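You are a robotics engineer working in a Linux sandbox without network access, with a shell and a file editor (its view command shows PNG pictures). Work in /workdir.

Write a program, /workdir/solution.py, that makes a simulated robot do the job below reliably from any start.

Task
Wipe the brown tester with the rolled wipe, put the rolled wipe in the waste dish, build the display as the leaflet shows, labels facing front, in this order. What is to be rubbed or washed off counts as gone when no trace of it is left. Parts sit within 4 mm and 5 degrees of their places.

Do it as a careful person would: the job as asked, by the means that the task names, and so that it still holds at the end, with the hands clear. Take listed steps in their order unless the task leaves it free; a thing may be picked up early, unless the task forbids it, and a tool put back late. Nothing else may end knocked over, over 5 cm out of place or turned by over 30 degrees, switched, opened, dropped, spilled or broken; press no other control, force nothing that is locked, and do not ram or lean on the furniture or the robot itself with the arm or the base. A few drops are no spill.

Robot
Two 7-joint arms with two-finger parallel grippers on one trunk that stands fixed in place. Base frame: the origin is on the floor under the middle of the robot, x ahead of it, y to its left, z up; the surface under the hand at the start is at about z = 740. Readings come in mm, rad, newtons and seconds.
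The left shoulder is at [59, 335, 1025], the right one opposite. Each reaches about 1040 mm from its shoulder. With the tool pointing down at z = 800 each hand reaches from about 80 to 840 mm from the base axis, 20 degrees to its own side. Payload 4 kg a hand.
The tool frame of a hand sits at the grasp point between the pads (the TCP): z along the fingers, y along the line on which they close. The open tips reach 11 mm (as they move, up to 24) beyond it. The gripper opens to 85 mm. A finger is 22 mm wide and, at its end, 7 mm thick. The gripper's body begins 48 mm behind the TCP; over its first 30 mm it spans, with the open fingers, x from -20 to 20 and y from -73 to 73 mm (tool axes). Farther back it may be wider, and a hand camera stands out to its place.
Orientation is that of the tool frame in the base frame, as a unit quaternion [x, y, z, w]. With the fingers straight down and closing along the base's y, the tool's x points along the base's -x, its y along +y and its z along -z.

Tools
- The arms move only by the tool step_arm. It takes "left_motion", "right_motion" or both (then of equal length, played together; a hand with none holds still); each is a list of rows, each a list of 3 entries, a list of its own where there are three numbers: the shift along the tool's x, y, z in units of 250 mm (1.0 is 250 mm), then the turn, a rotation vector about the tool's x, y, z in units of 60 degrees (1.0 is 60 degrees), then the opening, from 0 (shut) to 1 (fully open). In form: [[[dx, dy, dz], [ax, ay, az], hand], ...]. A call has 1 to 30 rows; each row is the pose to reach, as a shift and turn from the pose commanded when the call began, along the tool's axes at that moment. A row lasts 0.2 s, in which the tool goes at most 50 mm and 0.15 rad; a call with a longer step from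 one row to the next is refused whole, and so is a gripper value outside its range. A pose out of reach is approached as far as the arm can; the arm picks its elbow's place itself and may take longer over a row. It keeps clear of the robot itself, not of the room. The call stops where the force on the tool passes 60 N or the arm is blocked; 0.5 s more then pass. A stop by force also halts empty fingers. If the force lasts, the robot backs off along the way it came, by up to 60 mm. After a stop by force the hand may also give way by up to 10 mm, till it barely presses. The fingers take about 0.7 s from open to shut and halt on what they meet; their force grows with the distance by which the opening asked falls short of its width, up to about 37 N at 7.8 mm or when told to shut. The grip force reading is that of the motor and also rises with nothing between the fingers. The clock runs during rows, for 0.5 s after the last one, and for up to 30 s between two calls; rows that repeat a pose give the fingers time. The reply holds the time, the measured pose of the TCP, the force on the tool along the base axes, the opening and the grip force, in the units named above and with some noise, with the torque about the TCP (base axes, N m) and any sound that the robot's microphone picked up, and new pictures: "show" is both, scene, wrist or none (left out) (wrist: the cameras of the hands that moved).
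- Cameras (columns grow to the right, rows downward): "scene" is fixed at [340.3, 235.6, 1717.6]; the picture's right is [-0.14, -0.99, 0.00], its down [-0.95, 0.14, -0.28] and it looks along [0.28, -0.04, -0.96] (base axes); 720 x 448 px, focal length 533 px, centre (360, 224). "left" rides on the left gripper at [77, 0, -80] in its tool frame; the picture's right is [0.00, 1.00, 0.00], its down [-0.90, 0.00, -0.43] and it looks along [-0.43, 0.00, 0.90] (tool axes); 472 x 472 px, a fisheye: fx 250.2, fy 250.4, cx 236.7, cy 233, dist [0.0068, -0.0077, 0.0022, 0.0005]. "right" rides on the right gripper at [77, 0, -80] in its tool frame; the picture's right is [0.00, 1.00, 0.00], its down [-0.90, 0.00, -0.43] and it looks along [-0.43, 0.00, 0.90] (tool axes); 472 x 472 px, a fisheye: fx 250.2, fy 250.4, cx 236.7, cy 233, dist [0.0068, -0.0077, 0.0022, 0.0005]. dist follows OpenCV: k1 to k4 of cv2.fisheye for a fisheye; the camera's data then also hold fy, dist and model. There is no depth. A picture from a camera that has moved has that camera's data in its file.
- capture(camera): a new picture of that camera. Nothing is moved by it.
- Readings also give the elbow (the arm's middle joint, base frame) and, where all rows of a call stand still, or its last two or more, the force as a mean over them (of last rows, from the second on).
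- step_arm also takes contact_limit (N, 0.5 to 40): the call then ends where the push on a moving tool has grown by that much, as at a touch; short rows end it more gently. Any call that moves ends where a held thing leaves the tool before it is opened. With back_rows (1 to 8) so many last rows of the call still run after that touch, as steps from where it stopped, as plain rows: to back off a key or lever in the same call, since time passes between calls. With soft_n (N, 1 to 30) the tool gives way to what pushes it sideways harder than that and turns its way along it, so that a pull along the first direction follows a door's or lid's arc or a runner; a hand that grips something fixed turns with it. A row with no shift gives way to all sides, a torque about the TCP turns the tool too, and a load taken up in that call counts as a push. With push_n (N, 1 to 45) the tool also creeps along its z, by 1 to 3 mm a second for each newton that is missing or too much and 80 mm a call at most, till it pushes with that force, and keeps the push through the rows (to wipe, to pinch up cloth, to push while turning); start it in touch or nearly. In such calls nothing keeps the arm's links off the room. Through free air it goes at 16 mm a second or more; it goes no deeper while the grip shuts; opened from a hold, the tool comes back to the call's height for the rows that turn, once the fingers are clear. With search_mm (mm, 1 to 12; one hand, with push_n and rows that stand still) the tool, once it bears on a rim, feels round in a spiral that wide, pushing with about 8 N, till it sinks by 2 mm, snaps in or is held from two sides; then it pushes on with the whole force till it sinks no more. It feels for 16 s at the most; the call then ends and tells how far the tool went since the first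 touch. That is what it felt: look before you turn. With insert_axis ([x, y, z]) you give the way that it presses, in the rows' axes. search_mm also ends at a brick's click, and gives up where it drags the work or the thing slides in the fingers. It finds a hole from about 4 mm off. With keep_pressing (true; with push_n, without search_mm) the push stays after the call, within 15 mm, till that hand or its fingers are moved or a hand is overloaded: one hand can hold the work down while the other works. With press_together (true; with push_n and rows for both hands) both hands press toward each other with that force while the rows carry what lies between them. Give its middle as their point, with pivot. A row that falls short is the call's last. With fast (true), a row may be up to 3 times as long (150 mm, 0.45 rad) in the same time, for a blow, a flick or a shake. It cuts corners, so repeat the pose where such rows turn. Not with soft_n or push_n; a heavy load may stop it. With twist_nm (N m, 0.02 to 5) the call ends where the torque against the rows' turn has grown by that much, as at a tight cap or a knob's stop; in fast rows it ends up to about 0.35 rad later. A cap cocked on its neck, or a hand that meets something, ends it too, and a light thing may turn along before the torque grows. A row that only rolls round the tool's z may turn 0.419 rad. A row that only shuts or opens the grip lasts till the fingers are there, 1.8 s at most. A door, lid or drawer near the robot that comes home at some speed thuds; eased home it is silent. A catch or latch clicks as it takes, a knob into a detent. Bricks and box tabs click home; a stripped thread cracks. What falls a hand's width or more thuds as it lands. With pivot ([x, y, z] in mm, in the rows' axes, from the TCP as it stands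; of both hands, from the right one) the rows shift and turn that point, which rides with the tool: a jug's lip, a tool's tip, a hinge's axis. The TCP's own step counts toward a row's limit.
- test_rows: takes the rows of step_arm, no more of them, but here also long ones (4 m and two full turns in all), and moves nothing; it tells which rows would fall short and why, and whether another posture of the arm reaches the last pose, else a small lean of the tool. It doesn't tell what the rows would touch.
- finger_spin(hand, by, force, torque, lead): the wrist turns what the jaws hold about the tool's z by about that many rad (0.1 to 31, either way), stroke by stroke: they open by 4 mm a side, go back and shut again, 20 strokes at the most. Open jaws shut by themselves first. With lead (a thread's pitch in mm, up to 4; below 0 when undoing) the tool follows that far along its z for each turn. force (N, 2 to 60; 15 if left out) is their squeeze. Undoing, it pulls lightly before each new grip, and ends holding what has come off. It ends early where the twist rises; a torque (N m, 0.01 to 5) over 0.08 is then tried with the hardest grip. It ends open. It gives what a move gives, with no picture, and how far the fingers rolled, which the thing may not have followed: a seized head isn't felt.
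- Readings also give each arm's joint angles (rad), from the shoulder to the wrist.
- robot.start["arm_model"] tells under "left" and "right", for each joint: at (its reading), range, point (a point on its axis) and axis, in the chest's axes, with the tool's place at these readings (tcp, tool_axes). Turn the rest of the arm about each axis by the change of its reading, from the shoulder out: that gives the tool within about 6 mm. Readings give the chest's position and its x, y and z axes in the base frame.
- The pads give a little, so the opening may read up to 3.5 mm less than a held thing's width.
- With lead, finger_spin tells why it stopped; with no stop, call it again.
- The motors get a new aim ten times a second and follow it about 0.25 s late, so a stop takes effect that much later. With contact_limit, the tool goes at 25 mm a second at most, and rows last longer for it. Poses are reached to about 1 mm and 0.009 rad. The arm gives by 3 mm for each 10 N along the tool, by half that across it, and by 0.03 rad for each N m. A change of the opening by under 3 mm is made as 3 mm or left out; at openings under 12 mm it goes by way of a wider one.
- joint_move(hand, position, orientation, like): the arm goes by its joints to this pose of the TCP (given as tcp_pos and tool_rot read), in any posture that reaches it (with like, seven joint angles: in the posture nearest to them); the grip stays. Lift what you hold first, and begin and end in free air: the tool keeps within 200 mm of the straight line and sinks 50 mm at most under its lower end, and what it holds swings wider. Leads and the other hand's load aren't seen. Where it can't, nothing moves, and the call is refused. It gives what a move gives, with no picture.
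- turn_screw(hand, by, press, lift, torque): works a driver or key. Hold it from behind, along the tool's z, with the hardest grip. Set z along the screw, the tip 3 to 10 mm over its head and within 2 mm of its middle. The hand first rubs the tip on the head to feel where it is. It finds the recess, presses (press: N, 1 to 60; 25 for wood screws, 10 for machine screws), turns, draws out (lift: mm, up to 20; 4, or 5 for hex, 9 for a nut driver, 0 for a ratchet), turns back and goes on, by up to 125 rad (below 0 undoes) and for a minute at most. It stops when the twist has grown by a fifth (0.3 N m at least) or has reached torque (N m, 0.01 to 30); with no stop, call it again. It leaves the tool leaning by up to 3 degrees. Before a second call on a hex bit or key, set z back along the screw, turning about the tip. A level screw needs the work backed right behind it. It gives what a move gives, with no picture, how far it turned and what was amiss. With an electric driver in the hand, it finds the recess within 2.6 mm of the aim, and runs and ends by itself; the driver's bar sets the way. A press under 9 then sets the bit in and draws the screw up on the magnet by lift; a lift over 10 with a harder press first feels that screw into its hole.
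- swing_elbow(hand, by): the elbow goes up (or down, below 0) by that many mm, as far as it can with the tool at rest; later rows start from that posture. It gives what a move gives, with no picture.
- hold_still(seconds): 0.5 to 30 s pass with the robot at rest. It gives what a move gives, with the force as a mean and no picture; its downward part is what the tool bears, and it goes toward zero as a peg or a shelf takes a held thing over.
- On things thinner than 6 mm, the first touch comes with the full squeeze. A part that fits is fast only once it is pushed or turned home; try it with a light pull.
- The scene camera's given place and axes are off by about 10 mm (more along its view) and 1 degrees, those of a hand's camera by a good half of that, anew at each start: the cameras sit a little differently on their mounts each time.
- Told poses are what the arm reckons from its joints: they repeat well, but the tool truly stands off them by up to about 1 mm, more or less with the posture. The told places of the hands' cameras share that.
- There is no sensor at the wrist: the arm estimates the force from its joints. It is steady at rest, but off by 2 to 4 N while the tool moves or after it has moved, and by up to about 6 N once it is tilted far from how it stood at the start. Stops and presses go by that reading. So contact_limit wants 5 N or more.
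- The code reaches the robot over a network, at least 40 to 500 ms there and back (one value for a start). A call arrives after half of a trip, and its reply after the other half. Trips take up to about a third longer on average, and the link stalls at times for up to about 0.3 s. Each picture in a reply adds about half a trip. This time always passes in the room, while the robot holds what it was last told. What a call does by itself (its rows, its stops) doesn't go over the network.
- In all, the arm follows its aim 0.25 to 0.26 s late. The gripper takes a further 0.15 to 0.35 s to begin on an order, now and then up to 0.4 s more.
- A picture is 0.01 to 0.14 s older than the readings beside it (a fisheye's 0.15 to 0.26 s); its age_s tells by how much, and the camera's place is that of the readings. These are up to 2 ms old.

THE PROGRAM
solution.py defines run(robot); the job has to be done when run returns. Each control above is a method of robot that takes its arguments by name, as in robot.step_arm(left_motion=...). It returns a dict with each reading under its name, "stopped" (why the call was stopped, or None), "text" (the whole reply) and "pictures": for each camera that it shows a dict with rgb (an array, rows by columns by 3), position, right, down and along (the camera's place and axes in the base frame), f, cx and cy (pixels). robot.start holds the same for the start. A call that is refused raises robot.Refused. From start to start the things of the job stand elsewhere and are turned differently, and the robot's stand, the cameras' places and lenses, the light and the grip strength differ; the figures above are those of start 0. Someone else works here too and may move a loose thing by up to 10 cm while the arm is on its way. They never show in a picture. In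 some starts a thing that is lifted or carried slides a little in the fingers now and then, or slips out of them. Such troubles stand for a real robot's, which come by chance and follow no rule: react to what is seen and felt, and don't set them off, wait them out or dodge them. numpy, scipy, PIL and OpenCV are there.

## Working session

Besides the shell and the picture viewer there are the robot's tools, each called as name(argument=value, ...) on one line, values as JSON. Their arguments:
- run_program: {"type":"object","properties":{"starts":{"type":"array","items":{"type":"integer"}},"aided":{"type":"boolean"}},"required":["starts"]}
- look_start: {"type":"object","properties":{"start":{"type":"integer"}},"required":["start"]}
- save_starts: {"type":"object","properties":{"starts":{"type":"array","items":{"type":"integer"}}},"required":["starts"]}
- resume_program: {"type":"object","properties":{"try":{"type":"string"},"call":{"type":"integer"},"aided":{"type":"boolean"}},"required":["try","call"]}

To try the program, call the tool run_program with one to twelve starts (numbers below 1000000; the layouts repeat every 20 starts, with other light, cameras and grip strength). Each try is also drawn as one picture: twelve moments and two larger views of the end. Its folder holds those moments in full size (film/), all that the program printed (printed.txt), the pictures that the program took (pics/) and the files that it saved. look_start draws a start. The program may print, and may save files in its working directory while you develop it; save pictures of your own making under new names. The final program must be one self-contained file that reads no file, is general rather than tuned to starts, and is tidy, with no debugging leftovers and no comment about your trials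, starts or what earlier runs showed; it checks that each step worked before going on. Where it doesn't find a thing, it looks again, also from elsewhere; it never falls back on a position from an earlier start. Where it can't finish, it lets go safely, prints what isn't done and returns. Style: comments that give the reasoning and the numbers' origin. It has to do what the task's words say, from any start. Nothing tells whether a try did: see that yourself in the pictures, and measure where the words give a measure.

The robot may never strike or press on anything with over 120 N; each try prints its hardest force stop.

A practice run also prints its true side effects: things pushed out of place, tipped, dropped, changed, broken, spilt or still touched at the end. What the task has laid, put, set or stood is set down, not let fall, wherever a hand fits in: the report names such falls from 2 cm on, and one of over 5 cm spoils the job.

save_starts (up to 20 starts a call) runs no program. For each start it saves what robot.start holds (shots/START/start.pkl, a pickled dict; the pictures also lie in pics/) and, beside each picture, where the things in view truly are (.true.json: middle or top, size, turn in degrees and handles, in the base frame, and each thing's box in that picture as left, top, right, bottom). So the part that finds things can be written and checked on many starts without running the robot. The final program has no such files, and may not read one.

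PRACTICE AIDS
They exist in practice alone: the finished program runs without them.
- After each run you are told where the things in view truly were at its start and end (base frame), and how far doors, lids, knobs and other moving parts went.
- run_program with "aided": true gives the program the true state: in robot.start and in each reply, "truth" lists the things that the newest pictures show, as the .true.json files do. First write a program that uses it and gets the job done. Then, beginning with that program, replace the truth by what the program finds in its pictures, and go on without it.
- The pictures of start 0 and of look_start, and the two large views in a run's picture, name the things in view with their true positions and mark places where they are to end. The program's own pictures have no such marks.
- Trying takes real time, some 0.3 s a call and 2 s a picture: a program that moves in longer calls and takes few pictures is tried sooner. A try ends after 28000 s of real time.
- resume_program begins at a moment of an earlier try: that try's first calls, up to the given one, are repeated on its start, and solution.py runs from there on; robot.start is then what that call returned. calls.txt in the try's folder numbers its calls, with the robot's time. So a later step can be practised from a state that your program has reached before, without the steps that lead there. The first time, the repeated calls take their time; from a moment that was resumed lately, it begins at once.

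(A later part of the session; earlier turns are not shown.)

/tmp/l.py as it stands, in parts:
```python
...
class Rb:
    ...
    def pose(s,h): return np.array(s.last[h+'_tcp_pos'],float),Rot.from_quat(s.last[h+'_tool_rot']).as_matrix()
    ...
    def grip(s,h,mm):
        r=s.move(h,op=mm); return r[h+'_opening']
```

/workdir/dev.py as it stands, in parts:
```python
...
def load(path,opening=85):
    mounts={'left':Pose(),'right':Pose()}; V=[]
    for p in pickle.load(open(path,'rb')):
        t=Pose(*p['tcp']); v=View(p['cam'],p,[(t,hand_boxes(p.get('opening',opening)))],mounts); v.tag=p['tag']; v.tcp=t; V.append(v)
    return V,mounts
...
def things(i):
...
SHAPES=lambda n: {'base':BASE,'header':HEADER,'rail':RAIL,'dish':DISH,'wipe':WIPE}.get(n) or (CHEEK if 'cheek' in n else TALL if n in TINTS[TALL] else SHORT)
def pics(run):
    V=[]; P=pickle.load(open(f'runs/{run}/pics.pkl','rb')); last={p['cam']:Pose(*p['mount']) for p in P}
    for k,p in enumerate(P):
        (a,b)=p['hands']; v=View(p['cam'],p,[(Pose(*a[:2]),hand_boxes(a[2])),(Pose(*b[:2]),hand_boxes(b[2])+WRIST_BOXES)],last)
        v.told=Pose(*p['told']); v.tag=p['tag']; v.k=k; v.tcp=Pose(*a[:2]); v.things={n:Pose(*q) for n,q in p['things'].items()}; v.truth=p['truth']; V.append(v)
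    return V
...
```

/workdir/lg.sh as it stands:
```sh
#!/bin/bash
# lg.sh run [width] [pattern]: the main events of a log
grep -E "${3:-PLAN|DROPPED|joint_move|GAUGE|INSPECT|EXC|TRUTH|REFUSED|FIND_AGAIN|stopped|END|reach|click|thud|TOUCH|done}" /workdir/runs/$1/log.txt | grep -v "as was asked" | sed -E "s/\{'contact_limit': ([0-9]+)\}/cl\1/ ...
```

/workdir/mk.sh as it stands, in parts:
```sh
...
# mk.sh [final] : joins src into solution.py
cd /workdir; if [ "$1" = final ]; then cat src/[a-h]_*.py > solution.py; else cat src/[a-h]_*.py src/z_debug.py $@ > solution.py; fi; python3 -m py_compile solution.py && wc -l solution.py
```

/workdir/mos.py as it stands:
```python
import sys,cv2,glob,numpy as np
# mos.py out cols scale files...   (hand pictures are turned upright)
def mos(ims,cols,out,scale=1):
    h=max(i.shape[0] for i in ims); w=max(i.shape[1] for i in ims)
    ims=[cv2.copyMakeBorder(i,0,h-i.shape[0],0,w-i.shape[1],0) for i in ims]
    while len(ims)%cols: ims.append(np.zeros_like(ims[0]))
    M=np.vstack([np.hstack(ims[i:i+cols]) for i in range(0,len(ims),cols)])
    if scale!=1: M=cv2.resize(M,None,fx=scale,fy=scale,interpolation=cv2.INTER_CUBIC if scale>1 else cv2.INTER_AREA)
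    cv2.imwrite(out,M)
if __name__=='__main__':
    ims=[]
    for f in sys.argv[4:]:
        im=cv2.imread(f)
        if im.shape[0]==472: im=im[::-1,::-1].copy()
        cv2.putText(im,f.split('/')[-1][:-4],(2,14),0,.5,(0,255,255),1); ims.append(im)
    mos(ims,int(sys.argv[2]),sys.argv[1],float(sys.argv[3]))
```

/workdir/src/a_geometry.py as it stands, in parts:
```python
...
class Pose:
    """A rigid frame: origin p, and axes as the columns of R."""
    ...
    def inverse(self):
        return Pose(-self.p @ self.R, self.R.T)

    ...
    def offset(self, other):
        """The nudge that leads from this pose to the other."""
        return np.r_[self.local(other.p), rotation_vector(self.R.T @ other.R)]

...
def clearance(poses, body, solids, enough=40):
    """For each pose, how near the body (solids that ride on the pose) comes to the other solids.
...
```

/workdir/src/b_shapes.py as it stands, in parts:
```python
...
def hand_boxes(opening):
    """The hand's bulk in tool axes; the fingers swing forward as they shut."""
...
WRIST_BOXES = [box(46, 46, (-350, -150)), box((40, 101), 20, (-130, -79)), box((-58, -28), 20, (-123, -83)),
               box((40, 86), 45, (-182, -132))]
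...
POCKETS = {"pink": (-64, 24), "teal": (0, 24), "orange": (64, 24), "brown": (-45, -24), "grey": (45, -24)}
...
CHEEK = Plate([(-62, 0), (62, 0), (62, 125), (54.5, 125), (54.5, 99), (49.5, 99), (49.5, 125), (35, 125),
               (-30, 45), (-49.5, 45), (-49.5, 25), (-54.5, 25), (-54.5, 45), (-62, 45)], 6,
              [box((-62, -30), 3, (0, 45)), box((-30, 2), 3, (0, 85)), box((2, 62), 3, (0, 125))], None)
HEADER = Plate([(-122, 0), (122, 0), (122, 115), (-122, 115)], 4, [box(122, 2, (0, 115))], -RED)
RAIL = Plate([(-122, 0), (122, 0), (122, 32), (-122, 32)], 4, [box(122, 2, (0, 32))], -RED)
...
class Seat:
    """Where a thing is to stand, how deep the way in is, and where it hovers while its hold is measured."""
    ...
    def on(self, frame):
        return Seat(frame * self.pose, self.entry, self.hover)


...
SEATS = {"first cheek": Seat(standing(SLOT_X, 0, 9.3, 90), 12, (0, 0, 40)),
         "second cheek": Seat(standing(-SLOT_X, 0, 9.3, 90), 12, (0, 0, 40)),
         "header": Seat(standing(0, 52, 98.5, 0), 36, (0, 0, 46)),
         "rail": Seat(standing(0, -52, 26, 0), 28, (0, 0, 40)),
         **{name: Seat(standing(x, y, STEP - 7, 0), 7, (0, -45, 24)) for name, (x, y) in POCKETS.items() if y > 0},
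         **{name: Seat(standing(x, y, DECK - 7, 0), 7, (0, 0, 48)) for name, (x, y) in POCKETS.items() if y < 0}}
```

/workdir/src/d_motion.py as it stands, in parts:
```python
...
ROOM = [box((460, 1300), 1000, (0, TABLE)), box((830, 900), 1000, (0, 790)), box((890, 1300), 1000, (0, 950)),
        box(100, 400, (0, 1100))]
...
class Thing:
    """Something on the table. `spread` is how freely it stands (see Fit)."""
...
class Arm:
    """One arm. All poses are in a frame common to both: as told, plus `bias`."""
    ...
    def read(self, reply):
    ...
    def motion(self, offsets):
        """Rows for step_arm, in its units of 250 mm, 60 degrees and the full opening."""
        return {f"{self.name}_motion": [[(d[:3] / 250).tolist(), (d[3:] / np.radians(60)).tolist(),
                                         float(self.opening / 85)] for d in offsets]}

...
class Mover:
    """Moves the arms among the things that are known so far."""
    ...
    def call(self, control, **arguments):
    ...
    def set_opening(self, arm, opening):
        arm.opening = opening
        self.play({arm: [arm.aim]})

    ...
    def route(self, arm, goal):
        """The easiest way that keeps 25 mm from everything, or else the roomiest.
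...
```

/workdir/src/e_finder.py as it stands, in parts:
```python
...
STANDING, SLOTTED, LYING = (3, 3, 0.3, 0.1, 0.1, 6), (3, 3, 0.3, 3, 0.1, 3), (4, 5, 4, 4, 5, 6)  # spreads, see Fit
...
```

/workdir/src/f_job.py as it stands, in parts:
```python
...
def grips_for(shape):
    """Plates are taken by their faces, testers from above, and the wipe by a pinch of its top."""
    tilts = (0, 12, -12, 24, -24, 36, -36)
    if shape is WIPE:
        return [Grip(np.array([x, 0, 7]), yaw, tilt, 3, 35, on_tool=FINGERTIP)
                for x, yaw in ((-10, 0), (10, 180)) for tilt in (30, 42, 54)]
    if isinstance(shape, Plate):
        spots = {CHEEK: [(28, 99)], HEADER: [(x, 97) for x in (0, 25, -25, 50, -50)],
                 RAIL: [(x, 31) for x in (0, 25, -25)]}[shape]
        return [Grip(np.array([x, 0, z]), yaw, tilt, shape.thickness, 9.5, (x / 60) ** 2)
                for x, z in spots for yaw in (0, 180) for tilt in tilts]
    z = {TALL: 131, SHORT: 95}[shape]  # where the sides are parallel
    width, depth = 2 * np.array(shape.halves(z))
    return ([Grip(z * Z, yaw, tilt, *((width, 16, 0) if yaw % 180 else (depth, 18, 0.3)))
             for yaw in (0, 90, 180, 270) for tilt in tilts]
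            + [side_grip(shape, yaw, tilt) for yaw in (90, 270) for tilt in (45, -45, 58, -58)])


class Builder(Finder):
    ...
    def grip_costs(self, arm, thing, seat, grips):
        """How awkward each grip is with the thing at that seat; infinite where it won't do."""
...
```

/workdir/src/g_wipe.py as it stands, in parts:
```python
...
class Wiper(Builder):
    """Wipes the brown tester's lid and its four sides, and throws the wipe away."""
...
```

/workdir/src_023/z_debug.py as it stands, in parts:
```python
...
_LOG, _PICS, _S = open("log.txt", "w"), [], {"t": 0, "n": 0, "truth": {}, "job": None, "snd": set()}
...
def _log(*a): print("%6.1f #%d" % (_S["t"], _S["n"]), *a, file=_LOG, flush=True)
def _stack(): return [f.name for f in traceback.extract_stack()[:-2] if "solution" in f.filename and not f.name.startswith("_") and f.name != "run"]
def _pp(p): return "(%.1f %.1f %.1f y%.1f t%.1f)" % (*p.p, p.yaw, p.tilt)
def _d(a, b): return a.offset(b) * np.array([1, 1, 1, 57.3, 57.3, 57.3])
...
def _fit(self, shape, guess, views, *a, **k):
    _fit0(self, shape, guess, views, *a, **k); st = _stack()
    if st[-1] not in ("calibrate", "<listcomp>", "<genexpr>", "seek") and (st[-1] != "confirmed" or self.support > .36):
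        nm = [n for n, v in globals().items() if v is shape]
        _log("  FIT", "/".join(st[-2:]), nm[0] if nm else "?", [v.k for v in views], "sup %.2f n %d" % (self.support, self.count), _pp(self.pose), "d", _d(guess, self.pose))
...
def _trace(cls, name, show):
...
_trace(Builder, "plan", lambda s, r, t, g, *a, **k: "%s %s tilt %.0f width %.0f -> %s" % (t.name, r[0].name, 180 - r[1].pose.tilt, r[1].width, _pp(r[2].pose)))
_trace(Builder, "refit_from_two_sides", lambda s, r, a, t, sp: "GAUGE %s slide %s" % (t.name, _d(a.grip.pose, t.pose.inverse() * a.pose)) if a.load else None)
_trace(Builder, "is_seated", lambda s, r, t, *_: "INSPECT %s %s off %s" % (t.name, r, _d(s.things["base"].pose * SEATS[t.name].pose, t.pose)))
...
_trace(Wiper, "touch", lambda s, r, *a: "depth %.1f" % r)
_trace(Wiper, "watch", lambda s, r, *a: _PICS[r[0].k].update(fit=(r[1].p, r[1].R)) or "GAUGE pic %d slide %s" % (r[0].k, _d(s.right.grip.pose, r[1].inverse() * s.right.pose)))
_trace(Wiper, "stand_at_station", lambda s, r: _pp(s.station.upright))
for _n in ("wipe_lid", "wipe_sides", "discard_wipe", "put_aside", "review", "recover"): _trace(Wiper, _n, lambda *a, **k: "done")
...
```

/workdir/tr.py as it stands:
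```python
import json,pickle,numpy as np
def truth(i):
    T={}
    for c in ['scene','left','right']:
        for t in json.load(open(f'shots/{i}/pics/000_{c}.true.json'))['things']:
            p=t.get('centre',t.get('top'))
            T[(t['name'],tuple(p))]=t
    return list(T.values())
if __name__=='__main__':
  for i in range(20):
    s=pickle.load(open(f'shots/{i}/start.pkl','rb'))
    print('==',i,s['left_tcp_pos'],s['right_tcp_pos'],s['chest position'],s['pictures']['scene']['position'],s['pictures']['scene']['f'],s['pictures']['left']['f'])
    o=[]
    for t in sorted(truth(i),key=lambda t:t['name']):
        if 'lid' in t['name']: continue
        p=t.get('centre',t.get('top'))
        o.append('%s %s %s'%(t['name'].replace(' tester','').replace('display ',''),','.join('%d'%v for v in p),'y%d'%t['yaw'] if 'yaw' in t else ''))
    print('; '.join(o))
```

View /workdir/v/a.png

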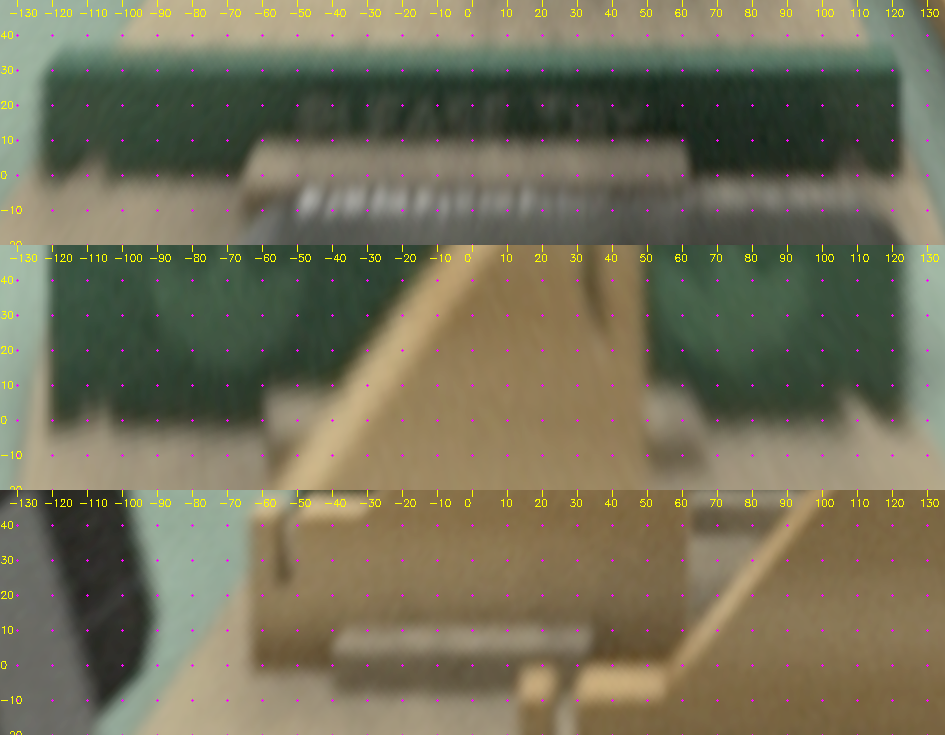

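```bash
cd /workdir && python3 - <<'E'
def sub(f,a,b):
    s=open(f).read(); assert s.count(a)==1,(f,a,s.count(a)); open(f,'w').write(s.replace(a,b))
sub('src/f_job.py','''{CHEEK: [(28, 99)], HEADER: [(x, 97) for x in (0, 25, -25, 50, -50)],
                 RAIL: [(x, 31) for x''','''{CHEEK: [(28, 92)], HEADER: [(x, 86) for x in (0, 25, -25, 50, -50)],
                 RAIL: [(x, 28) for x''')
f='src/z_debug.py'
sub(f,'''_trace(Builder, "refit_from_two_sides", lambda s, r, a, t, sp: "GAUGE %s slide %s" % (t.name, _d(a.grip.pose, t.pose.inverse() * a.pose)) if a.load else None)''',
'''_trace(Builder, "gauge", lambda s, r, a, v: _PICS[v[0].k].update(fit=(r.p, r.R)) or "%s pic %d slide %s" % (a.load.name, v[0].k, _d(a.grip.pose, r.inverse() * a.pose)))''')
sub(f,'''_trace(Wiper, "watch", lambda s, r, *a: _PICS[r[0].k].update(fit=(r[1].p, r[1].R)) or "GAUGE pic %d slide %s" % (r[0].k, _d(s.right.grip.pose, r[1].inverse() * s.right.pose)))
''','''for _n in ("lid_is_clean", "side_is_clean", "dish_is_filled"): _trace(Wiper, _n, lambda s, r, *a: "CHECK %s" % r)
_trace(Finder, "relocate", lambda s, r, t, v, reach, *a: "%s %s %s %s" % (t.name, reach, r, _pp(t.pose)))
''')
sub(f,'''("calibrate", "<listcomp>", "<genexpr>", "seek") and''','''("calibrate", "<listcomp>", "<genexpr>", "seek") and (st[-1] != "gauge" or a[-1][0] == 2) and''')
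open('src/y_fake.txt','a').write('''def _true(f): return lambda *a: f(*a) or True
for _n in ("lid_is_clean", "side_is_clean", "dish_is_filled"): setattr(Wiper, _n, _true(getattr(Wiper, _n)))
''')
open('src/y_nowipe.txt','w').write('''
Wiper.wipe_lid = Wiper.wipe_sides = Wiper.discard_wipe = lambda s: None
''')
open('src/y_drop.txt','w').write('''
_travel0, _DROPS = Mover.travel, {}
def _travel(self, arm, goal):
    if not _DROPS:
        g = np.random.default_rng(int(abs(self.robot.start["left_tcp_pos"][1]) * 10))
        _DROPS.update({n: g.uniform(.1, .75) for n in g.permutation(list(POCKETS))[:3]}, done=0)
    if arm.load and _DROPS.get(arm.load.name) and "place" in _stack() and arm.joints[5] > 0:
        rows = self.route(arm, goal) + [goal]; k = int(len(rows) * _DROPS.pop(arm.load.name)) + 1
        m = arm.motion([arm.aim.offset(r) for r in rows[:k + 2][:30]])
        for r in list(m.values())[0][k - 1:]: r[2] = (arm.grip.width + 5) / 85
        _log("INJECT", arm.load.name, rows[k].p); load, arm.load = arm.load, None
        self.call("step_arm", **m); arm.aim = arm.pose; arm.load = load
        self.set_opening(arm, 0)
    _travel0(self, arm, goal)
Mover.travel = _travel
''')
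E
sed -i 's/PLAN|DROPPED|/PLAN|INJECT|RELOCATE|CHECK|DROPPED|/' lg.sh; ./mk.sh src/y_nowipe.txt src/y_drop.txt; cat dry.py | head -50
```

```text
1803 solution.py
# dry run of the planning on true layouts: no pictures, ideal arms
import sys
from dev import *
BYS={0:170,1:170,2:20,3:20,4:20,5:220,6:20,7:20,8:20,9:120,10:120,11:70,12:70,13:170,14:20,15:170,16:120,17:20,18:20,19:20}
class Fake:
    class Refused(Exception): pass
    def __init__(s,i):
        s.start=pickle.load(open(f'shots/{i}/start.pkl','rb')); s.st=dict(s.start); s.st['text']=''; s.width={'left':0,'right':0}; s.calls=0; s.caps=0; s.high=0; s.back=0; s.cloth=0; s.touch=None
    def put(s,h,p):
        s.st[h+'_tcp_pos']=p.p; s.st[h+'_tool_rot']=Rotation.from_matrix(p.R).as_quat()
        a=getattr(s.job,h); q=a.postures([p])[0]
        if abs(q[4])>2 and q[5]<1.6 and h=='right' and s.job.__class__.__mro__[1].__name__=='Wiper': q[4:]=wrap(q[4]+np.pi,2*np.pi),-q[5],wrap(q[6]+np.pi,2*np.pi); s.jump=True
        if s.st[h+'_joint angles'][5]<.4: s.jump=True
        if abs(q[6]-s.st[h+'_joint angles'][6])>2.5 and s.st['time']>12 and not s.jump: print('  !! q7 wrap',h,p.p)
        if (np.abs(q)>JOINT_LIMITS).any() and not s.jump and s.st['time']>12: print('  !! limit',h,p.p,q)
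        if a.stretch(p)>FULL_STRETCH+4: print('  !! reach',h,p.p,a.stretch(p))
        s.st[h+'_joint angles']=q; s.st[h+'_elbow']=a.shoulder+UPPER_ARM*a.links([p])[0][0][:,2]
        if a.load and isinstance(a.load.shape,Oval): f=(p*a.hold).p; s.high=max(s.high,f[2]-TABLE); s.back=max(s.back,560-f[0])
    def step_arm(s,**k):
        s.calls+=1; s.caps+='show' in k; s.st['stopped']=None; s.jump=False
        for h in('left','right'):
            m=k.get(h+'_motion')
            if not m: continue
            assert len(m)<=30
            p0=Pose(s.st[h+'_tcp_pos'],Rotation.from_quat(s.st[h+'_tool_rot']).as_matrix()); pp=p0
            for r in m:
                p=p0.nudged(np.r_[np.array(r[0])*250,np.array(r[1])*np.pi/3]); d=pp.offset(p); roll=np.abs(d[:5]).max()<1e-4
                if np.linalg.norm(d[:3])>50 or np.linalg.norm(d[3:])>(.419 if roll else .15): print('  !! ROW too long',h,d)
                pp=p; s.put(h,p)
            if 0<k.get('contact_limit',0)<10: s.put(h,pp+8*unit(p0.p-pp.p)); s.st['stopped']='as was asked'
            s.st[h+'_opening']=max(m[-1][2]*85,s.width[h]); n=len(m)
        dt=n*.2+.7+2*('contact_limit' in k); s.st['time']+=dt; s.cloth+=dt*(getattr(s.job.left.load,'name','')=='wipe')
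        return dict(s.st)
    def joint_move(s,hand,position,orientation,like):
        s.jump=True; s.st['stopped']=None
        s.put(hand,Pose(position,Rotation.from_quat(orientation).as_matrix())); s.st['time']+=5; return dict(s.st)
    def swing_elbow(s,hand,by): s.st["stopped"]=None; return dict(s.st)
    def hold_still(s,seconds): s.st['time']+=seconds; s.st['stopped']=None; return dict(s.st)
def setup(i,cls,verbose=True):
    class Dry(cls):
        def refit(s,thing,views,spread=None): return True
        def anchored(s,v): return v
        def read_label(s,thing,views): thing.facing+=1
        def grasp(s,arm,thing,grip):
            s.robot.width[arm.name]=grip.width-.5; super().grasp(arm,thing,grip)
        def release(s,arm,*a): s.robot.width[arm.name]=0; super().release(arm,*a)
        def watch(s,spin): return None,None
        def recover(s,t): print('  RECOVER',t); super().recover(t)
        def side_view(s,a,t):
            try: return super().side_view(a,t)
```

run_program(starts=[61,62,63,64,65,66], aided=true)

```text
start 61: the program ran to its end; ended at 308 s after 114 calls; force stops 0; side effects: none; picture: runs/024_start61/film.png
truly, at the start (base frame, mm): rolled wipe middle [506.0, -200.0, 757.0], its own corners [[500.0, -148.0, 764.0], [498.0, -168.0, 761.0], [514.0, -170.0, 750.0], [515.0, -144.0, 752.0]], 11% lying open; brown tester middle [549.0, -64.0, 801.0], turned -93.0 degrees; display dish top [531.0, 456.0, 752.0], turned -83.0 degrees; side cheek middle [669.0, 549.0, 810.0], turned -83.0 degrees; side cheek middle [633.0, 454.0, 810.0], turned -83.0 degrees; header card middle [721.0, 511.0, 805.0], turned -83.0 degrees; front rail middle [581.0, 492.0, 764.0], turned -83.0 degrees; pink tester middle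 [700.0, -219.0, 816.0], turned -95.0 degrees; teal tester middle [697.0, -40.0, 816.0], turned 93.0 degrees; orange tester middle [674.0, -135.0, 816.0], turned -81.0 degrees; grey tester middle [600.0, -221.0, 801.0], turned -76.0 degrees; brown tester's flip lid middle [549.0, -64.0, 858.0], turned to -0.0 degrees (shut 0.0, open 150.0); grey tester's flip lid middle [599.0, -221.0, 858.0], turned to -0.0 degrees (shut 0.0, open 150.0); orange tester's flip lid middle [673.0, -136.0, 887.0], turned to -0.0 degrees (shut 0.0, open 150.0); pink tester's flip lid middle [699.0, -219.0, 887.0], turned to -0.0 degrees (shut 0.0, open 150.0); teal tester's flip lid middle [697.0, -40.0, 887.0], turned to -0.0 degrees (shut 0.0, open 150.0)
truly, at the end (base frame, mm): rolled wipe middle [506.0, -200.0, 757.0], its own corners [[500.0, -148.0, 764.0], [498.0, -168.0, 761.0], [514.0, -170.0, 750.0], [515.0, -144.0, 752.0]], 11% lying open; brown tester middle [549.0, -64.0, 801.0], turned -93.0 degrees; display dish top [531.0, 456.0, 752.0], turned -83.0 degrees; side cheek middle [625.0, 62.0, 811.0], turned 0.0 degrees; side cheek middle [624.0, 278.0, 811.0], turned 0.0 degrees; header card middle [677.0, 170.0, 896.0], turned -90.0 degrees; front rail middle [581.0, 492.0, 764.0], turned -83.0 degrees; pink tester middle [700.0, -219.0, 816.0], turned -95.0 degrees; teal tester middle [697.0, -40.0, 816.0], turned 93.0 degrees; orange tester middle [674.0, -135.0, 816.0], turned -81.0 degrees; grey tester middle [600.0, -221.0, 801.0], turned -76.0 degrees; waste dish middle [531.0, 456.0, 762.0], turned -83.0 degrees; parts board middle [616.0, 497.0, 751.0], turned -83.0 degrees; grey tester's flip lid middle [599.0, -221.0, 858.0], turned to -0.0 degrees (shut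 0.0, open 150.0); pink tester's flip lid middle [699.0, -219.0, 887.0], turned to -0.0 degrees (shut 0.0, open 150.0)
truly, parts that move: brown tester's flip lid turns from 0 (shut) to 150 (open) degrees: -0 at the start, -0 to -0 on the way, -0 at the end; grey tester's flip lid turns from 0 (shut) to 150 (open) degrees: -0 at the start, -0 to -0 on the way, -0 at the end; orange tester's flip lid turns from 0 (shut) to 150 (open) degrees: -0 at the start, -0 to -0 on the way, -0 at the end; pink tester's flip lid turns from 0 (shut) to 150 (open) degrees: -0 at the start, -0 to -0 on the way, -0 at the end; teal tester's flip lid turns from 0 (shut) to 150 (open) degrees: -0 at the start, -0 to -0 on the way, -0 at the end
Stopped: no grip takes the rail to its place. Not done: set the rail in the display; set the pink in the display; set the teal in the display; set the orange in the display; set the brown in the display; set the grey in the display; check the display.

start 62: the program ran to its end; ended at 266 s after 113 calls; force stops 0; side effects: none; picture: runs/024_start62/film.png
truly, at the start (base frame, mm): rolled wipe middle [565.0, -316.0, 757.0], its own corners [[562.0, -263.0, 764.0], [558.0, -284.0, 762.0], [574.0, -286.0, 750.0], [575.0, -261.0, 752.0]], 11% lying open; brown tester middle [613.0, -182.0, 801.0], turned -95.0 degrees; display dish top [564.0, 314.0, 752.0], turned -75.0 degrees; side cheek middle [689.0, 424.0, 810.0], turned -75.0 degrees; side cheek middle [665.0, 325.0, 810.0], turned -75.0 degrees; header card middle [745.0, 392.0, 805.0], turned -75.0 degrees; front rail middle [608.0, 356.0, 764.0], turned -75.0 degrees; pink tester middle [765.0, -357.0, 816.0], turned -154.0 degrees; teal tester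 middle [753.0, -173.0, 816.0], turned -76.0 degrees; orange tester middle [735.0, -258.0, 816.0], turned -83.0 degrees; grey tester middle [657.0, -340.0, 801.0], turned -78.0 degrees; brown tester's flip lid middle [612.0, -181.0, 858.0], turned to -0.0 degrees (shut 0.0, open 150.0); grey tester's flip lid middle [657.0, -340.0, 858.0], turned to -0.0 degrees (shut 0.0, open 150.0); waste dish middle [564.0, 314.0, 762.0], turned -75.0 degrees; display base middle [625.0, 20.0, 763.0], turned -90.0 degrees; orange tester's flip lid middle [734.0, -258.0, 887.0], turned to -0.0 degrees (shut 0.0, open 150.0)
truly, at the end (base frame, mm): rolled wipe middle [565.0, -316.0, 757.0], its own corners [[562.0, -263.0, 764.0], [558.0, -284.0, 762.0], [574.0, -286.0, 750.0], [575.0, -261.0, 752.0]], 11% lying open; brown tester middle [613.0, -182.0, 801.0], turned -95.0 degrees; display dish top [564.0, 314.0, 752.0], turned -75.0 degrees; side cheek middle [625.0, -88.0, 811.0], turned 0.0 degrees; side cheek middle [625.0, 128.0, 811.0], turned 0.0 degrees; header card middle [677.0, 20.0, 896.0], turned -90.0 degrees; front rail middle [608.0, 356.0, 764.0], turned -75.0 degrees; pink tester middle [765.0, -357.0, 816.0], turned -154.0 degrees; teal tester middle [753.0, -173.0, 816.0], turned -76.0 degrees; orange tester middle [735.0, -258.0, 816.0], turned -83.0 degrees; grey tester middle [657.0, -340.0, 801.0], turned -78.0 degrees; grey tester's flip lid middle [657.0, -340.0, 858.0], turned to -0.0 degrees (shut 0.0, open 150.0); waste dish middle [564.0, 314.0, 762.0], turned -75.0 degrees; parts board middle [643.0, 365.0, 751.0], turned -75.0 degrees; pink tester's flip lid middle [764.0, -356.0, 887.0], turned to -0.0 degrees (shut 0.0, open 150.0); brown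 tester's flip lid middle [612.0, -181.0, 858.0], turned to -0.0 degrees (shut 0.0, open 150.0)
truly, parts that move: brown tester's flip lid turns from 0 (shut) to 150 (open) degrees: -0 at the start, -0 to -0 on the way, -0 at the end; grey tester's flip lid turns from 0 (shut) to 150 (open) degrees: -0 at the start, -0 to -0 on the way, -0 at the end; orange tester's flip lid turns from 0 (shut) to 150 (open) degrees: -0 at the start, -0 to -0 on the way, -0 at the end; pink tester's flip lid turns from 0 (shut) to 150 (open) degrees: -0 at the start, -0 to -0 on the way, -0 at the end; teal tester's flip lid turns from 0 (shut) to 150 (open) degrees: -0 at the start, -0 to -0 on the way, -0 at the end
Stopped: no grip takes the rail to its place. Not done: set the rail in the display; set the pink in the display; set the teal in the display; set the orange in the display; set the brown in the display; set the grey in the display; check the display.

start 63: the program ran to its end; ended at 295 s after 112 calls; force stops 0; side effects: none; picture: runs/024_start63/film.png
truly, at the start (base frame, mm): rolled wipe middle [527.0, -314.0, 757.0], its own corners [[525.0, -262.0, 764.0], [521.0, -282.0, 762.0], [536.0, -285.0, 749.0], [538.0, -260.0, 752.0]], 12% lying open; brown tester middle [575.0, -180.0, 801.0], turned -96.0 degrees; display dish top [540.0, 311.0, 752.0], turned -91.0 degrees; side cheek middle [690.0, 384.0, 810.0], turned -91.0 degrees; side cheek middle [641.0, 294.0, 810.0], turned -91.0 degrees; header card middle [735.0, 338.0, 805.0], turned -91.0 degrees; front rail middle [594.0, 340.0, 764.0], turned -91.0 degrees; pink tester middle [719.0, -342.0, 816.0], turned -98.0 degrees; teal tester middle [715.0, -172.0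, 816.0], turned -77.0 degrees; orange tester middle [697.0, -258.0, 816.0], turned -84.0 degrees; grey tester middle [619.0, -339.0, 801.0], turned -79.0 degrees; brown tester's flip lid middle [575.0, -180.0, 858.0], turned to -0.0 degrees (shut 0.0, open 150.0); grey tester's flip lid middle [619.0, -339.0, 858.0], turned to -0.0 degrees (shut 0.0, open 150.0); orange tester's flip lid middle [696.0, -258.0, 887.0], turned to -0.0 degrees (shut 0.0, open 150.0); teal tester's flip lid middle [715.0, -172.0, 887.0], turned to -0.0 degrees (shut 0.0, open 150.0); pink tester's flip lid middle [718.0, -342.0, 887.0], turned to -0.0 degrees (shut 0.0, open 150.0)
truly, at the end (base frame, mm): rolled wipe middle [527.0, -314.0, 757.0], its own corners [[525.0, -262.0, 764.0], [521.0, -282.0, 762.0], [536.0, -285.0, 749.0], [538.0, -260.0, 752.0]], 12% lying open; brown tester middle [575.0, -180.0, 801.0], turned -96.0 degrees; display dish top [540.0, 311.0, 752.0], turned -91.0 degrees; side cheek middle [625.0, -88.0, 811.0], turned 0.0 degrees; side cheek middle [624.0, 128.0, 811.0], turned 0.0 degrees; header card middle [677.0, 20.0, 896.0], turned -90.0 degrees; front rail middle [594.0, 340.0, 764.0], turned -91.0 degrees; pink tester middle [719.0, -342.0, 816.0], turned -98.0 degrees; teal tester middle [715.0, -172.0, 816.0], turned -77.0 degrees; orange tester middle [697.0, -258.0, 816.0], turned -84.0 degrees; grey tester middle [619.0, -339.0, 801.0], turned -79.0 degrees; grey tester's flip lid middle [619.0, -339.0, 858.0], turned to -0.0 degrees (shut 0.0, open 150.0); waste dish middle [540.0, 311.0, 762.0], turned -91.0 degrees; pink tester's flip lid middle [718.0, -342.0, 887.0], turned to -0.0 degrees (shut 0.0, open 150.0); parts board middle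 [630.0, 340.0, 751.0], turned -91.0 degrees; orange tester's flip lid middle [696.0, -258.0, 887.0], turned to -0.0 degrees (shut 0.0, open 150.0)
truly, parts that move: brown tester's flip lid turns from 0 (shut) to 150 (open) degrees: -0 at the start, -0 to -0 on the way, -0 at the end; grey tester's flip lid turns from 0 (shut) to 150 (open) degrees: -0 at the start, -0 to -0 on the way, -0 at the end; orange tester's flip lid turns from 0 (shut) to 150 (open) degrees: -0 at the start, -0 to -0 on the way, -0 at the end; teal tester's flip lid turns from 0 (shut) to 150 (open) degrees: -0 at the start, -0 to -0 on the way, -0 at the end; pink tester's flip lid turns from 0 (shut) to 150 (open) degrees: -0 at the start, -0 to -0 on the way, -0 at the end
Stopped: no grip takes the rail to its place. Not done: set the rail in the display; set the pink in the display; set the teal in the display; set the orange in the display; set the brown in the display; set the grey in the display; check the display.

start 64: the program ran to its end; ended at 571 s after 269 calls; force stops 0; side effects: none; picture: runs/024_start64/film.png
truly, at the start (base frame, mm): rolled wipe middle [550.0, -322.0, 757.0], its own corners [[550.0, -270.0, 764.0], [545.0, -290.0, 762.0], [560.0, -293.0, 749.0], [562.0, -268.0, 752.0]], 11% lying open; brown tester middle [603.0, -208.0, 801.0], turned -50.0 degrees; display dish top [557.0, 302.0, 752.0], turned -88.0 degrees; side cheek middle [703.0, 381.0, 810.0], turned -88.0 degrees; side cheek middle [658.0, 290.0, 810.0], turned -88.0 degrees; header card middle [751.0, 337.0, 805.0], turned -88.0 degrees; front rail middle [610.0, 333.0, 764.0], turned -88.0 degrees; pink tester middle [741.0, -356.0, 816.0], turned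 -99.0 degrees; teal tester middle [743.0, -186.0, 816.0], turned -78.0 degrees; orange tester middle [722.0, -271.0, 816.0], turned -85.0 degrees; grey tester middle [641.0, -350.0, 801.0], turned -80.0 degrees; display base middle [625.0, 20.0, 763.0], turned -90.0 degrees; waste dish middle [557.0, 302.0, 762.0], turned -88.0 degrees; brown tester's flip lid middle [603.0, -208.0, 858.0], turned to -0.0 degrees (shut 0.0, open 150.0); parts board middle [646.0, 334.0, 751.0], turned -88.0 degrees; grey tester's flip lid middle [641.0, -350.0, 858.0], turned to -0.0 degrees (shut 0.0, open 150.0)
truly, at the end (base frame, mm): rolled wipe middle [550.0, -322.0, 757.0], its own corners [[550.0, -270.0, 764.0], [545.0, -290.0, 762.0], [560.0, -293.0, 749.0], [562.0, -268.0, 752.0]], 11% lying open; brown tester middle [603.0, -208.0, 801.0], turned -50.0 degrees; display dish top [557.0, 302.0, 752.0], turned -88.0 degrees; side cheek middle [632.0, -102.0, 818.0], turned -1.0 degrees; side cheek middle [625.0, 135.0, 811.0], turned 0.0 degrees; header card middle [678.0, 5.0, 872.0], turned -90.0 degrees; front rail middle [610.0, 333.0, 764.0], turned -88.0 degrees; pink tester middle [741.0, -356.0, 816.0], turned -99.0 degrees; teal tester middle [743.0, -186.0, 816.0], turned -78.0 degrees; orange tester middle [722.0, -271.0, 816.0], turned -85.0 degrees; grey tester middle [641.0, -350.0, 801.0], turned -80.0 degrees; grey tester's flip lid middle [641.0, -350.0, 858.0], turned to -0.0 degrees (shut 0.0, open 150.0); waste dish middle [557.0, 302.0, 762.0], turned -88.0 degrees; pink tester's flip lid middle [740.0, -356.0, 887.0], turned to -0.0 degrees (shut 0.0, open 150.0); brown tester's flip lid middle [603.0, -208.0, 858.0], turned to -0.0 degrees (shut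 0.0, open 150.0); parts board middle [646.0, 334.0, 751.0], turned -88.0 degrees
truly, parts that move: brown tester's flip lid turns from 0 (shut) to 150 (open) degrees: -0 at the start, -0 to -0 on the way, -0 at the end; grey tester's flip lid turns from 0 (shut) to 150 (open) degrees: -0 at the start, -0 to -0 on the way, -0 at the end; orange tester's flip lid turns from 0 (shut) to 150 (open) degrees: -0 at the start, -0 to -0 on the way, -0 at the end; pink tester's flip lid turns from 0 (shut) to 150 (open) degrees: -0 at the start, -0 to -0 on the way, -0 at the end; teal tester's flip lid turns from 0 (shut) to 150 (open) degrees: -0 at the start, -0 to -0 on the way, -0 at the end
Stopped: the header is not seen well in the fingers. Not done: set the header in the display; set the rail in the display; set the pink in the display; set the teal in the display; set the orange in the display; set the brown in the display; set the grey in the display; check the display.

start 65: the program ran to its end; ended at 302 s after 113 calls; force stops 0; side effects: none; picture: runs/024_start65/film.png
truly, at the start (base frame, mm): rolled wipe middle [561.0, -118.0, 757.0], its own corners [[565.0, -65.0, 764.0], [558.0, -85.0, 762.0], [573.0, -89.0, 749.0], [577.0, -64.0, 752.0]], 11% lying open; brown tester middle [624.0, 10.0, 801.0], turned -102.0 degrees; display dish top [530.0, 479.0, 752.0], turned -91.0 degrees; side cheek middle [680.0, 551.0, 810.0], turned -91.0 degrees; side cheek middle [630.0, 462.0, 810.0], turned -91.0 degrees; header card middle [725.0, 505.0, 805.0], turned -91.0 degrees; front rail middle [584.0, 508.0, 764.0], turned -91.0 degrees; pink tester middle [748.0, -168.0, 816.0], turned -104.0 degrees; teal tester middle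 [764.0, 2.0, 816.0], turned -83.0 degrees; orange tester middle [723.0, -91.0, 816.0], turned -167.0 degrees; grey tester middle [649.0, -153.0, 801.0], turned -85.0 degrees; waste dish middle [530.0, 479.0, 762.0], turned -91.0 degrees
truly, at the end (base frame, mm): rolled wipe middle [561.0, -118.0, 757.0], its own corners [[565.0, -65.0, 764.0], [558.0, -85.0, 762.0], [573.0, -89.0, 749.0], [577.0, -64.0, 752.0]], 11% lying open; brown tester middle [624.0, 10.0, 801.0], turned -102.0 degrees; display dish top [530.0, 479.0, 752.0], turned -91.0 degrees; side cheek middle [625.0, 112.0, 811.0], turned 0.0 degrees; side cheek middle [624.0, 328.0, 811.0], turned 0.0 degrees; header card middle [677.0, 220.0, 896.0], turned -90.0 degrees; front rail middle [584.0, 508.0, 764.0], turned -91.0 degrees; pink tester middle [748.0, -168.0, 816.0], turned -104.0 degrees; teal tester middle [764.0, 2.0, 816.0], turned -83.0 degrees; orange tester middle [723.0, -91.0, 816.0], turned -167.0 degrees; grey tester middle [649.0, -153.0, 801.0], turned -85.0 degrees; waste dish middle [530.0, 479.0, 762.0], turned -91.0 degrees; parts board middle [620.0, 507.0, 751.0], turned -91.0 degrees; display base middle [625.0, 220.0, 763.0], turned -90.0 degrees; grey tester's flip lid middle [648.0, -153.0, 858.0], turned to -0.0 degrees (shut 0.0, open 150.0)
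truly, parts that move: grey tester's flip lid turns from 0 (shut) to 150 (open) degrees: -0 at the start, -0 to -0 on the way, -0 at the end; pink tester's flip lid turns from 0 (shut) to 150 (open) degrees: -0 at the start, -0 to -0 on the way, -0 at the end; orange tester's flip lid turns from 0 (shut) to 150 (open) degrees: -0 at the start, -0 to -0 on the way, -0 at the end; brown tester's flip lid turns from 0 (shut) to 150 (open) degrees: -0 at the start, -0 to -0 on the way, -0 at the end; teal tester's flip lid turns from 0 (shut) to 150 (open) degrees: -0 at the start, -0 to -0 on the way, -0 at the end
Stopped: no grip takes the rail to its place. Not done: set the rail in the display; set the pink in the display; set the teal in the display; set the orange in the display; set the brown in the display; set the grey in the display; check the display.

start 66: the program ran to its end; ended at 276 s after 111 calls; force stops 0; side effects: none; picture: runs/024_start66/film.png
truly, at the start (base frame, mm): rolled wipe middle [524.0, -355.0, 757.0], its own corners [[518.0, -303.0, 764.0], [516.0, -324.0, 762.0], [530.0, -325.0, 749.0], [530.0, -300.0, 752.0]], 11% lying open; brown tester middle [575.0, -203.0, 801.0], turned 71.0 degrees; display dish top [549.0, 306.0, 752.0], turned -103.0 degrees; side cheek middle [711.0, 345.0, 810.0], turned -103.0 degrees; side cheek middle [644.0, 268.0, 810.0], turned -103.0 degrees; header card middle [746.0, 290.0, 805.0], turned -103.0 degrees; front rail middle [609.0, 323.0, 764.0], turned -103.0 degrees; pink tester middle [718.0, -368.0, 816.0], turned -93.0 degrees; teal tester middle [701.0, -199.0, 816.0], turned -72.0 degrees; orange tester middle [678.0, -281.0, 816.0], turned -8.0 degrees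; grey tester middle [618.0, -373.0, 801.0], turned -74.0 degrees; grey tester's flip lid middle [617.0, -373.0, 858.0], turned to -0.0 degrees (shut 0.0, open 150.0); orange tester's flip lid middle [678.0, -282.0, 887.0], turned to -0.0 degrees (shut 0.0, open 150.0); brown tester's flip lid middle [575.0, -203.0, 858.0], turned to -0.0 degrees (shut 0.0, open 150.0); pink tester's flip lid middle [717.0, -368.0, 887.0], turned to -0.0 degrees (shut 0.0, open 150.0); teal tester's flip lid middle [700.0, -199.0, 887.0], turned to -0.0 degrees (shut 0.0, open 150.0)
truly, at the end (base frame, mm): rolled wipe middle [524.0, -355.0, 757.0], its own corners [[518.0, -303.0, 764.0], [516.0, -324.0, 762.0], [530.0, -325.0, 749.0], [530.0, -300.0, 752.0]], 11% lying open; brown tester middle [575.0, -203.0, 801.0], turned 71.0 degrees; display dish top [549.0, 306.0, 752.0], turned -103.0 degrees; side cheek middle [625.0, -88.0, 811.0], turned 0.0 degrees; side cheek middle [625.0, 128.0, 811.0], turned 0.0 degrees; header card middle [677.0, 20.0, 896.0], turned -90.0 degrees; front rail middle [608.0, 323.0, 764.0], turned -103.0 degrees; pink tester middle [718.0, -368.0, 816.0], turned -93.0 degrees; teal tester middle [701.0, -199.0, 816.0], turned -72.0 degrees; orange tester middle [678.0, -281.0, 816.0], turned -8.0 degrees; grey tester middle [618.0, -373.0, 801.0], turned -74.0 degrees; grey tester's flip lid middle [617.0, -373.0, 858.0], turned to -0.0 degrees (shut 0.0, open 150.0); pink tester's flip lid middle [717.0, -368.0, 887.0], turned to -0.0 degrees (shut 0.0, open 150.0); waste dish middle [549.0, 306.0, 762.0], turned -103.0 degrees; orange tester's flip lid middle [678.0, -282.0, 887.0], turned to -0.0 degrees (shut 0.0, open 150.0); brown tester's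 flip lid middle [575.0, -203.0, 858.0], turned to -0.0 degrees (shut 0.0, open 150.0)
truly, parts that move: grey tester's flip lid turns from 0 (shut) to 150 (open) degrees: -0 at the start, -0 to -0 on the way, -0 at the end; orange tester's flip lid turns from 0 (shut) to 150 (open) degrees: -0 at the start, -0 to -0 on the way, -0 at the end; brown tester's flip lid turns from 0 (shut) to 150 (open) degrees: -0 at the start, -0 to -0 on the way, -0 at the end; pink tester's flip lid turns from 0 (shut) to 150 (open) degrees: -0 at the start, -0 to -0 on the way, -0 at the end; teal tester's flip lid turns from 0 (shut) to 150 (open) degrees: -0 at the start, -0 to -0 on the way, -0 at the end
Stopped: no grip takes the rail to its place. Not done: set the rail in the display; set the pink in the display; set the teal in the display; set the orange in the display; set the brown in the display; set the grey in the display; check the display.
```

```bash
cd /workdir; ./lg.sh 024_start64 190 "PLAN|GAUGE|INSPECT|EXC|TRUTH|stopped|FIT place/gauge|thud" | head -24; cat > t48.py <<'E'
from dev import *
V=pics('024_start61'); v=V[-1]; j=Wiper.__new__(Wiper); st=pickle.load(open('shots/1/start.pkl','rb')); j.left,j.right=j.arms=Arm('left',st),Arm('right',st); j.room=ROOM
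j.things={n:Thing(n,SHAPES(n),p,STANDING) for n,p in v.things.items()}; th=j.things['rail']; G=grips_for(RAIL)[:14]
for seat in (Seat(th.pose),SEATS['rail'].on(j.things['base'].pose)):
    print(j.grip_costs(j.left,th,seat,G)); g=G[0]
    print({n:clearance([seat.pose*g.pose],[(Pose(),hand_boxes(g.opening)+WRIST_BOXES)],[(t.pose,t.shape.boxes)])[0].round(1) for n,t in j.things.items()})
E
python3 t48.py
```

```text
#43 PLAN first cheek left tilt 12 width 6 -> (625.9 -87.4 749.3 y-0.0 t0.0)
#55 FIT place/gauge CHEEK [20, 21] sup 0.72 n 311 (630.3 -86.9 785.7 y-0.2 t2.4) d [ 0. 0. -0. 0. -0. -0.]
#55 GAUGE first cheek pic 20 slide [ 0.8 -0.2 -3.1 -0. -2.3 -0.1]
#62 INSPECT first cheek True off [-0.4 -0.3 0.2 0. -0.1 -0.3]
#62 PLAN second cheek left tilt 0 width 6 -> (625.9 128.6 749.3 y-0.0 t0.0)
#75 FIT place/gauge CHEEK [26, 27] sup 0.63 n 282 (629.4 128.1 787.0 y0.2 t1.9) d [ 0.1 -0.1 0.2 -0. -0.1 0.1]
#75 GAUGE second cheek pic 26 slide [-0.5 -0.2 -1.8 0.1 -2. 0.2]
#84 INSPECT second cheek True off [ 0.3 -0.4 -0.3 -0.1 -0.1 -0.3]
#84 PLAN header left tilt 12 width 4 -> (677.9 20.6 838.5 y-90.0 t0.0)
#93 TRUTH header card [751.0, 337.0, 805.0] -88.0 -> [749.0, 337.0, 851.0] -88.0 tilt 3
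#94 TRUTH header card [749.0, 337.0, 851.0] -88.0 -> [677.0, 21.0, 941.0] -90.0 tilt 0
#99 FIT place/gauge HEADER [32, 33] sup 0.75 n 250 (678.4 21.7 884.0 y-90.6 t0.4) d [-0.2 0.7 -0.3 0.2 -0.1 -0.3]
#99 GAUGE header pic 32 slide [ 0.7 0.9 0.4 -0.3 0.1 -0.7]
#100 TRUTH header card [677.0, 21.0, 941.0] -90.0 -> [676.0, 20.0, 935.0] -90.0 tilt 1
#101 TRUTH header card [676.0, 20.0, 935.0] -90.0 -> [676.0, 21.0, 914.0] -90.0 tilt 5
#102 TRUTH header card [676.0, 21.0, 914.0] -90.0 -> [677.0, 22.0, 934.0] -90.0 tilt 5
#103 TRUTH header card [677.0, 22.0, 934.0] -90.0 -> [677.0, 22.0, 940.0] -90.0 tilt 5
#106 FIT place/gauge HEADER [34, 35] sup 0.74 n 252 (678.6 27.1 883.0 y-90.2 t4.5) d [-0.1 0.2 -0.1 0. -0. -0.1]
#106 GAUGE header pic 34 slide [-0.9 1. 0.5 -0.3 4.7 -0.6]
#107 TRUTH header card [677.0, 21.0, 940.0] -90.0 -> [677.0, 20.0, 936.0] -90.0 tilt 1
#108 TRUTH header card [677.0, 20.0, 936.0] -90.0 -> [677.0, 19.0, 900.0] -90.0 tilt 2
#109 TRUTH header card [677.0, 19.0, 900.0] -90.0 -> [677.0, 20.0, 935.0] -90.0 tilt 2
#110 TRUTH header card [677.0, 20.0, 935.0] -90.0 -> [677.0, 20.0, 941.0] -90.0 tilt 2
#113 FIT place/gauge HEADER [36, 37] sup 0.77 n 247 (678.3 23.1 883.4 y-90.2 t2.0) d [-0.1 0.2 -0. 0.1 -0. -0. ]
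[inf inf inf inf inf inf inf inf inf inf inf inf inf inf]
{'base': np.float64(40.0), 'header': np.float64(40.0), 'first cheek': np.float64(40.0), 'second cheek': np.float64(40.0), 'rail': np.float64(4.7), 'dish': np.float64(0.2), 'pink': np.float64(40.0), 'teal': np.float64(40.0), 'orange': np.float64(40.0), 'brown': np.float64(40.0), 'grey': np.float64(40.0), 'wipe': np.float64(40.0)}
[0.   0.06 0.06 0.24 0.69 2.36 2.9  0.07 0.23 0.06 0.49 0.59 2.5   inf]
{'base': np.float64(21.1), 'header': np.float64(36.2), 'first cheek': np.float64(33.5), 'second cheek': np.float64(40.0), 'rail': np.float64(40.0), 'dish': np.float64(40.0), 'pink': np.float64(40.0), 'teal': np.float64(40.0), 'orange': np.float64(40.0), 'brown': np.float64(40.0), 'grey': np.float64(40.0), 'wipe': np.float64(40.0)}
```

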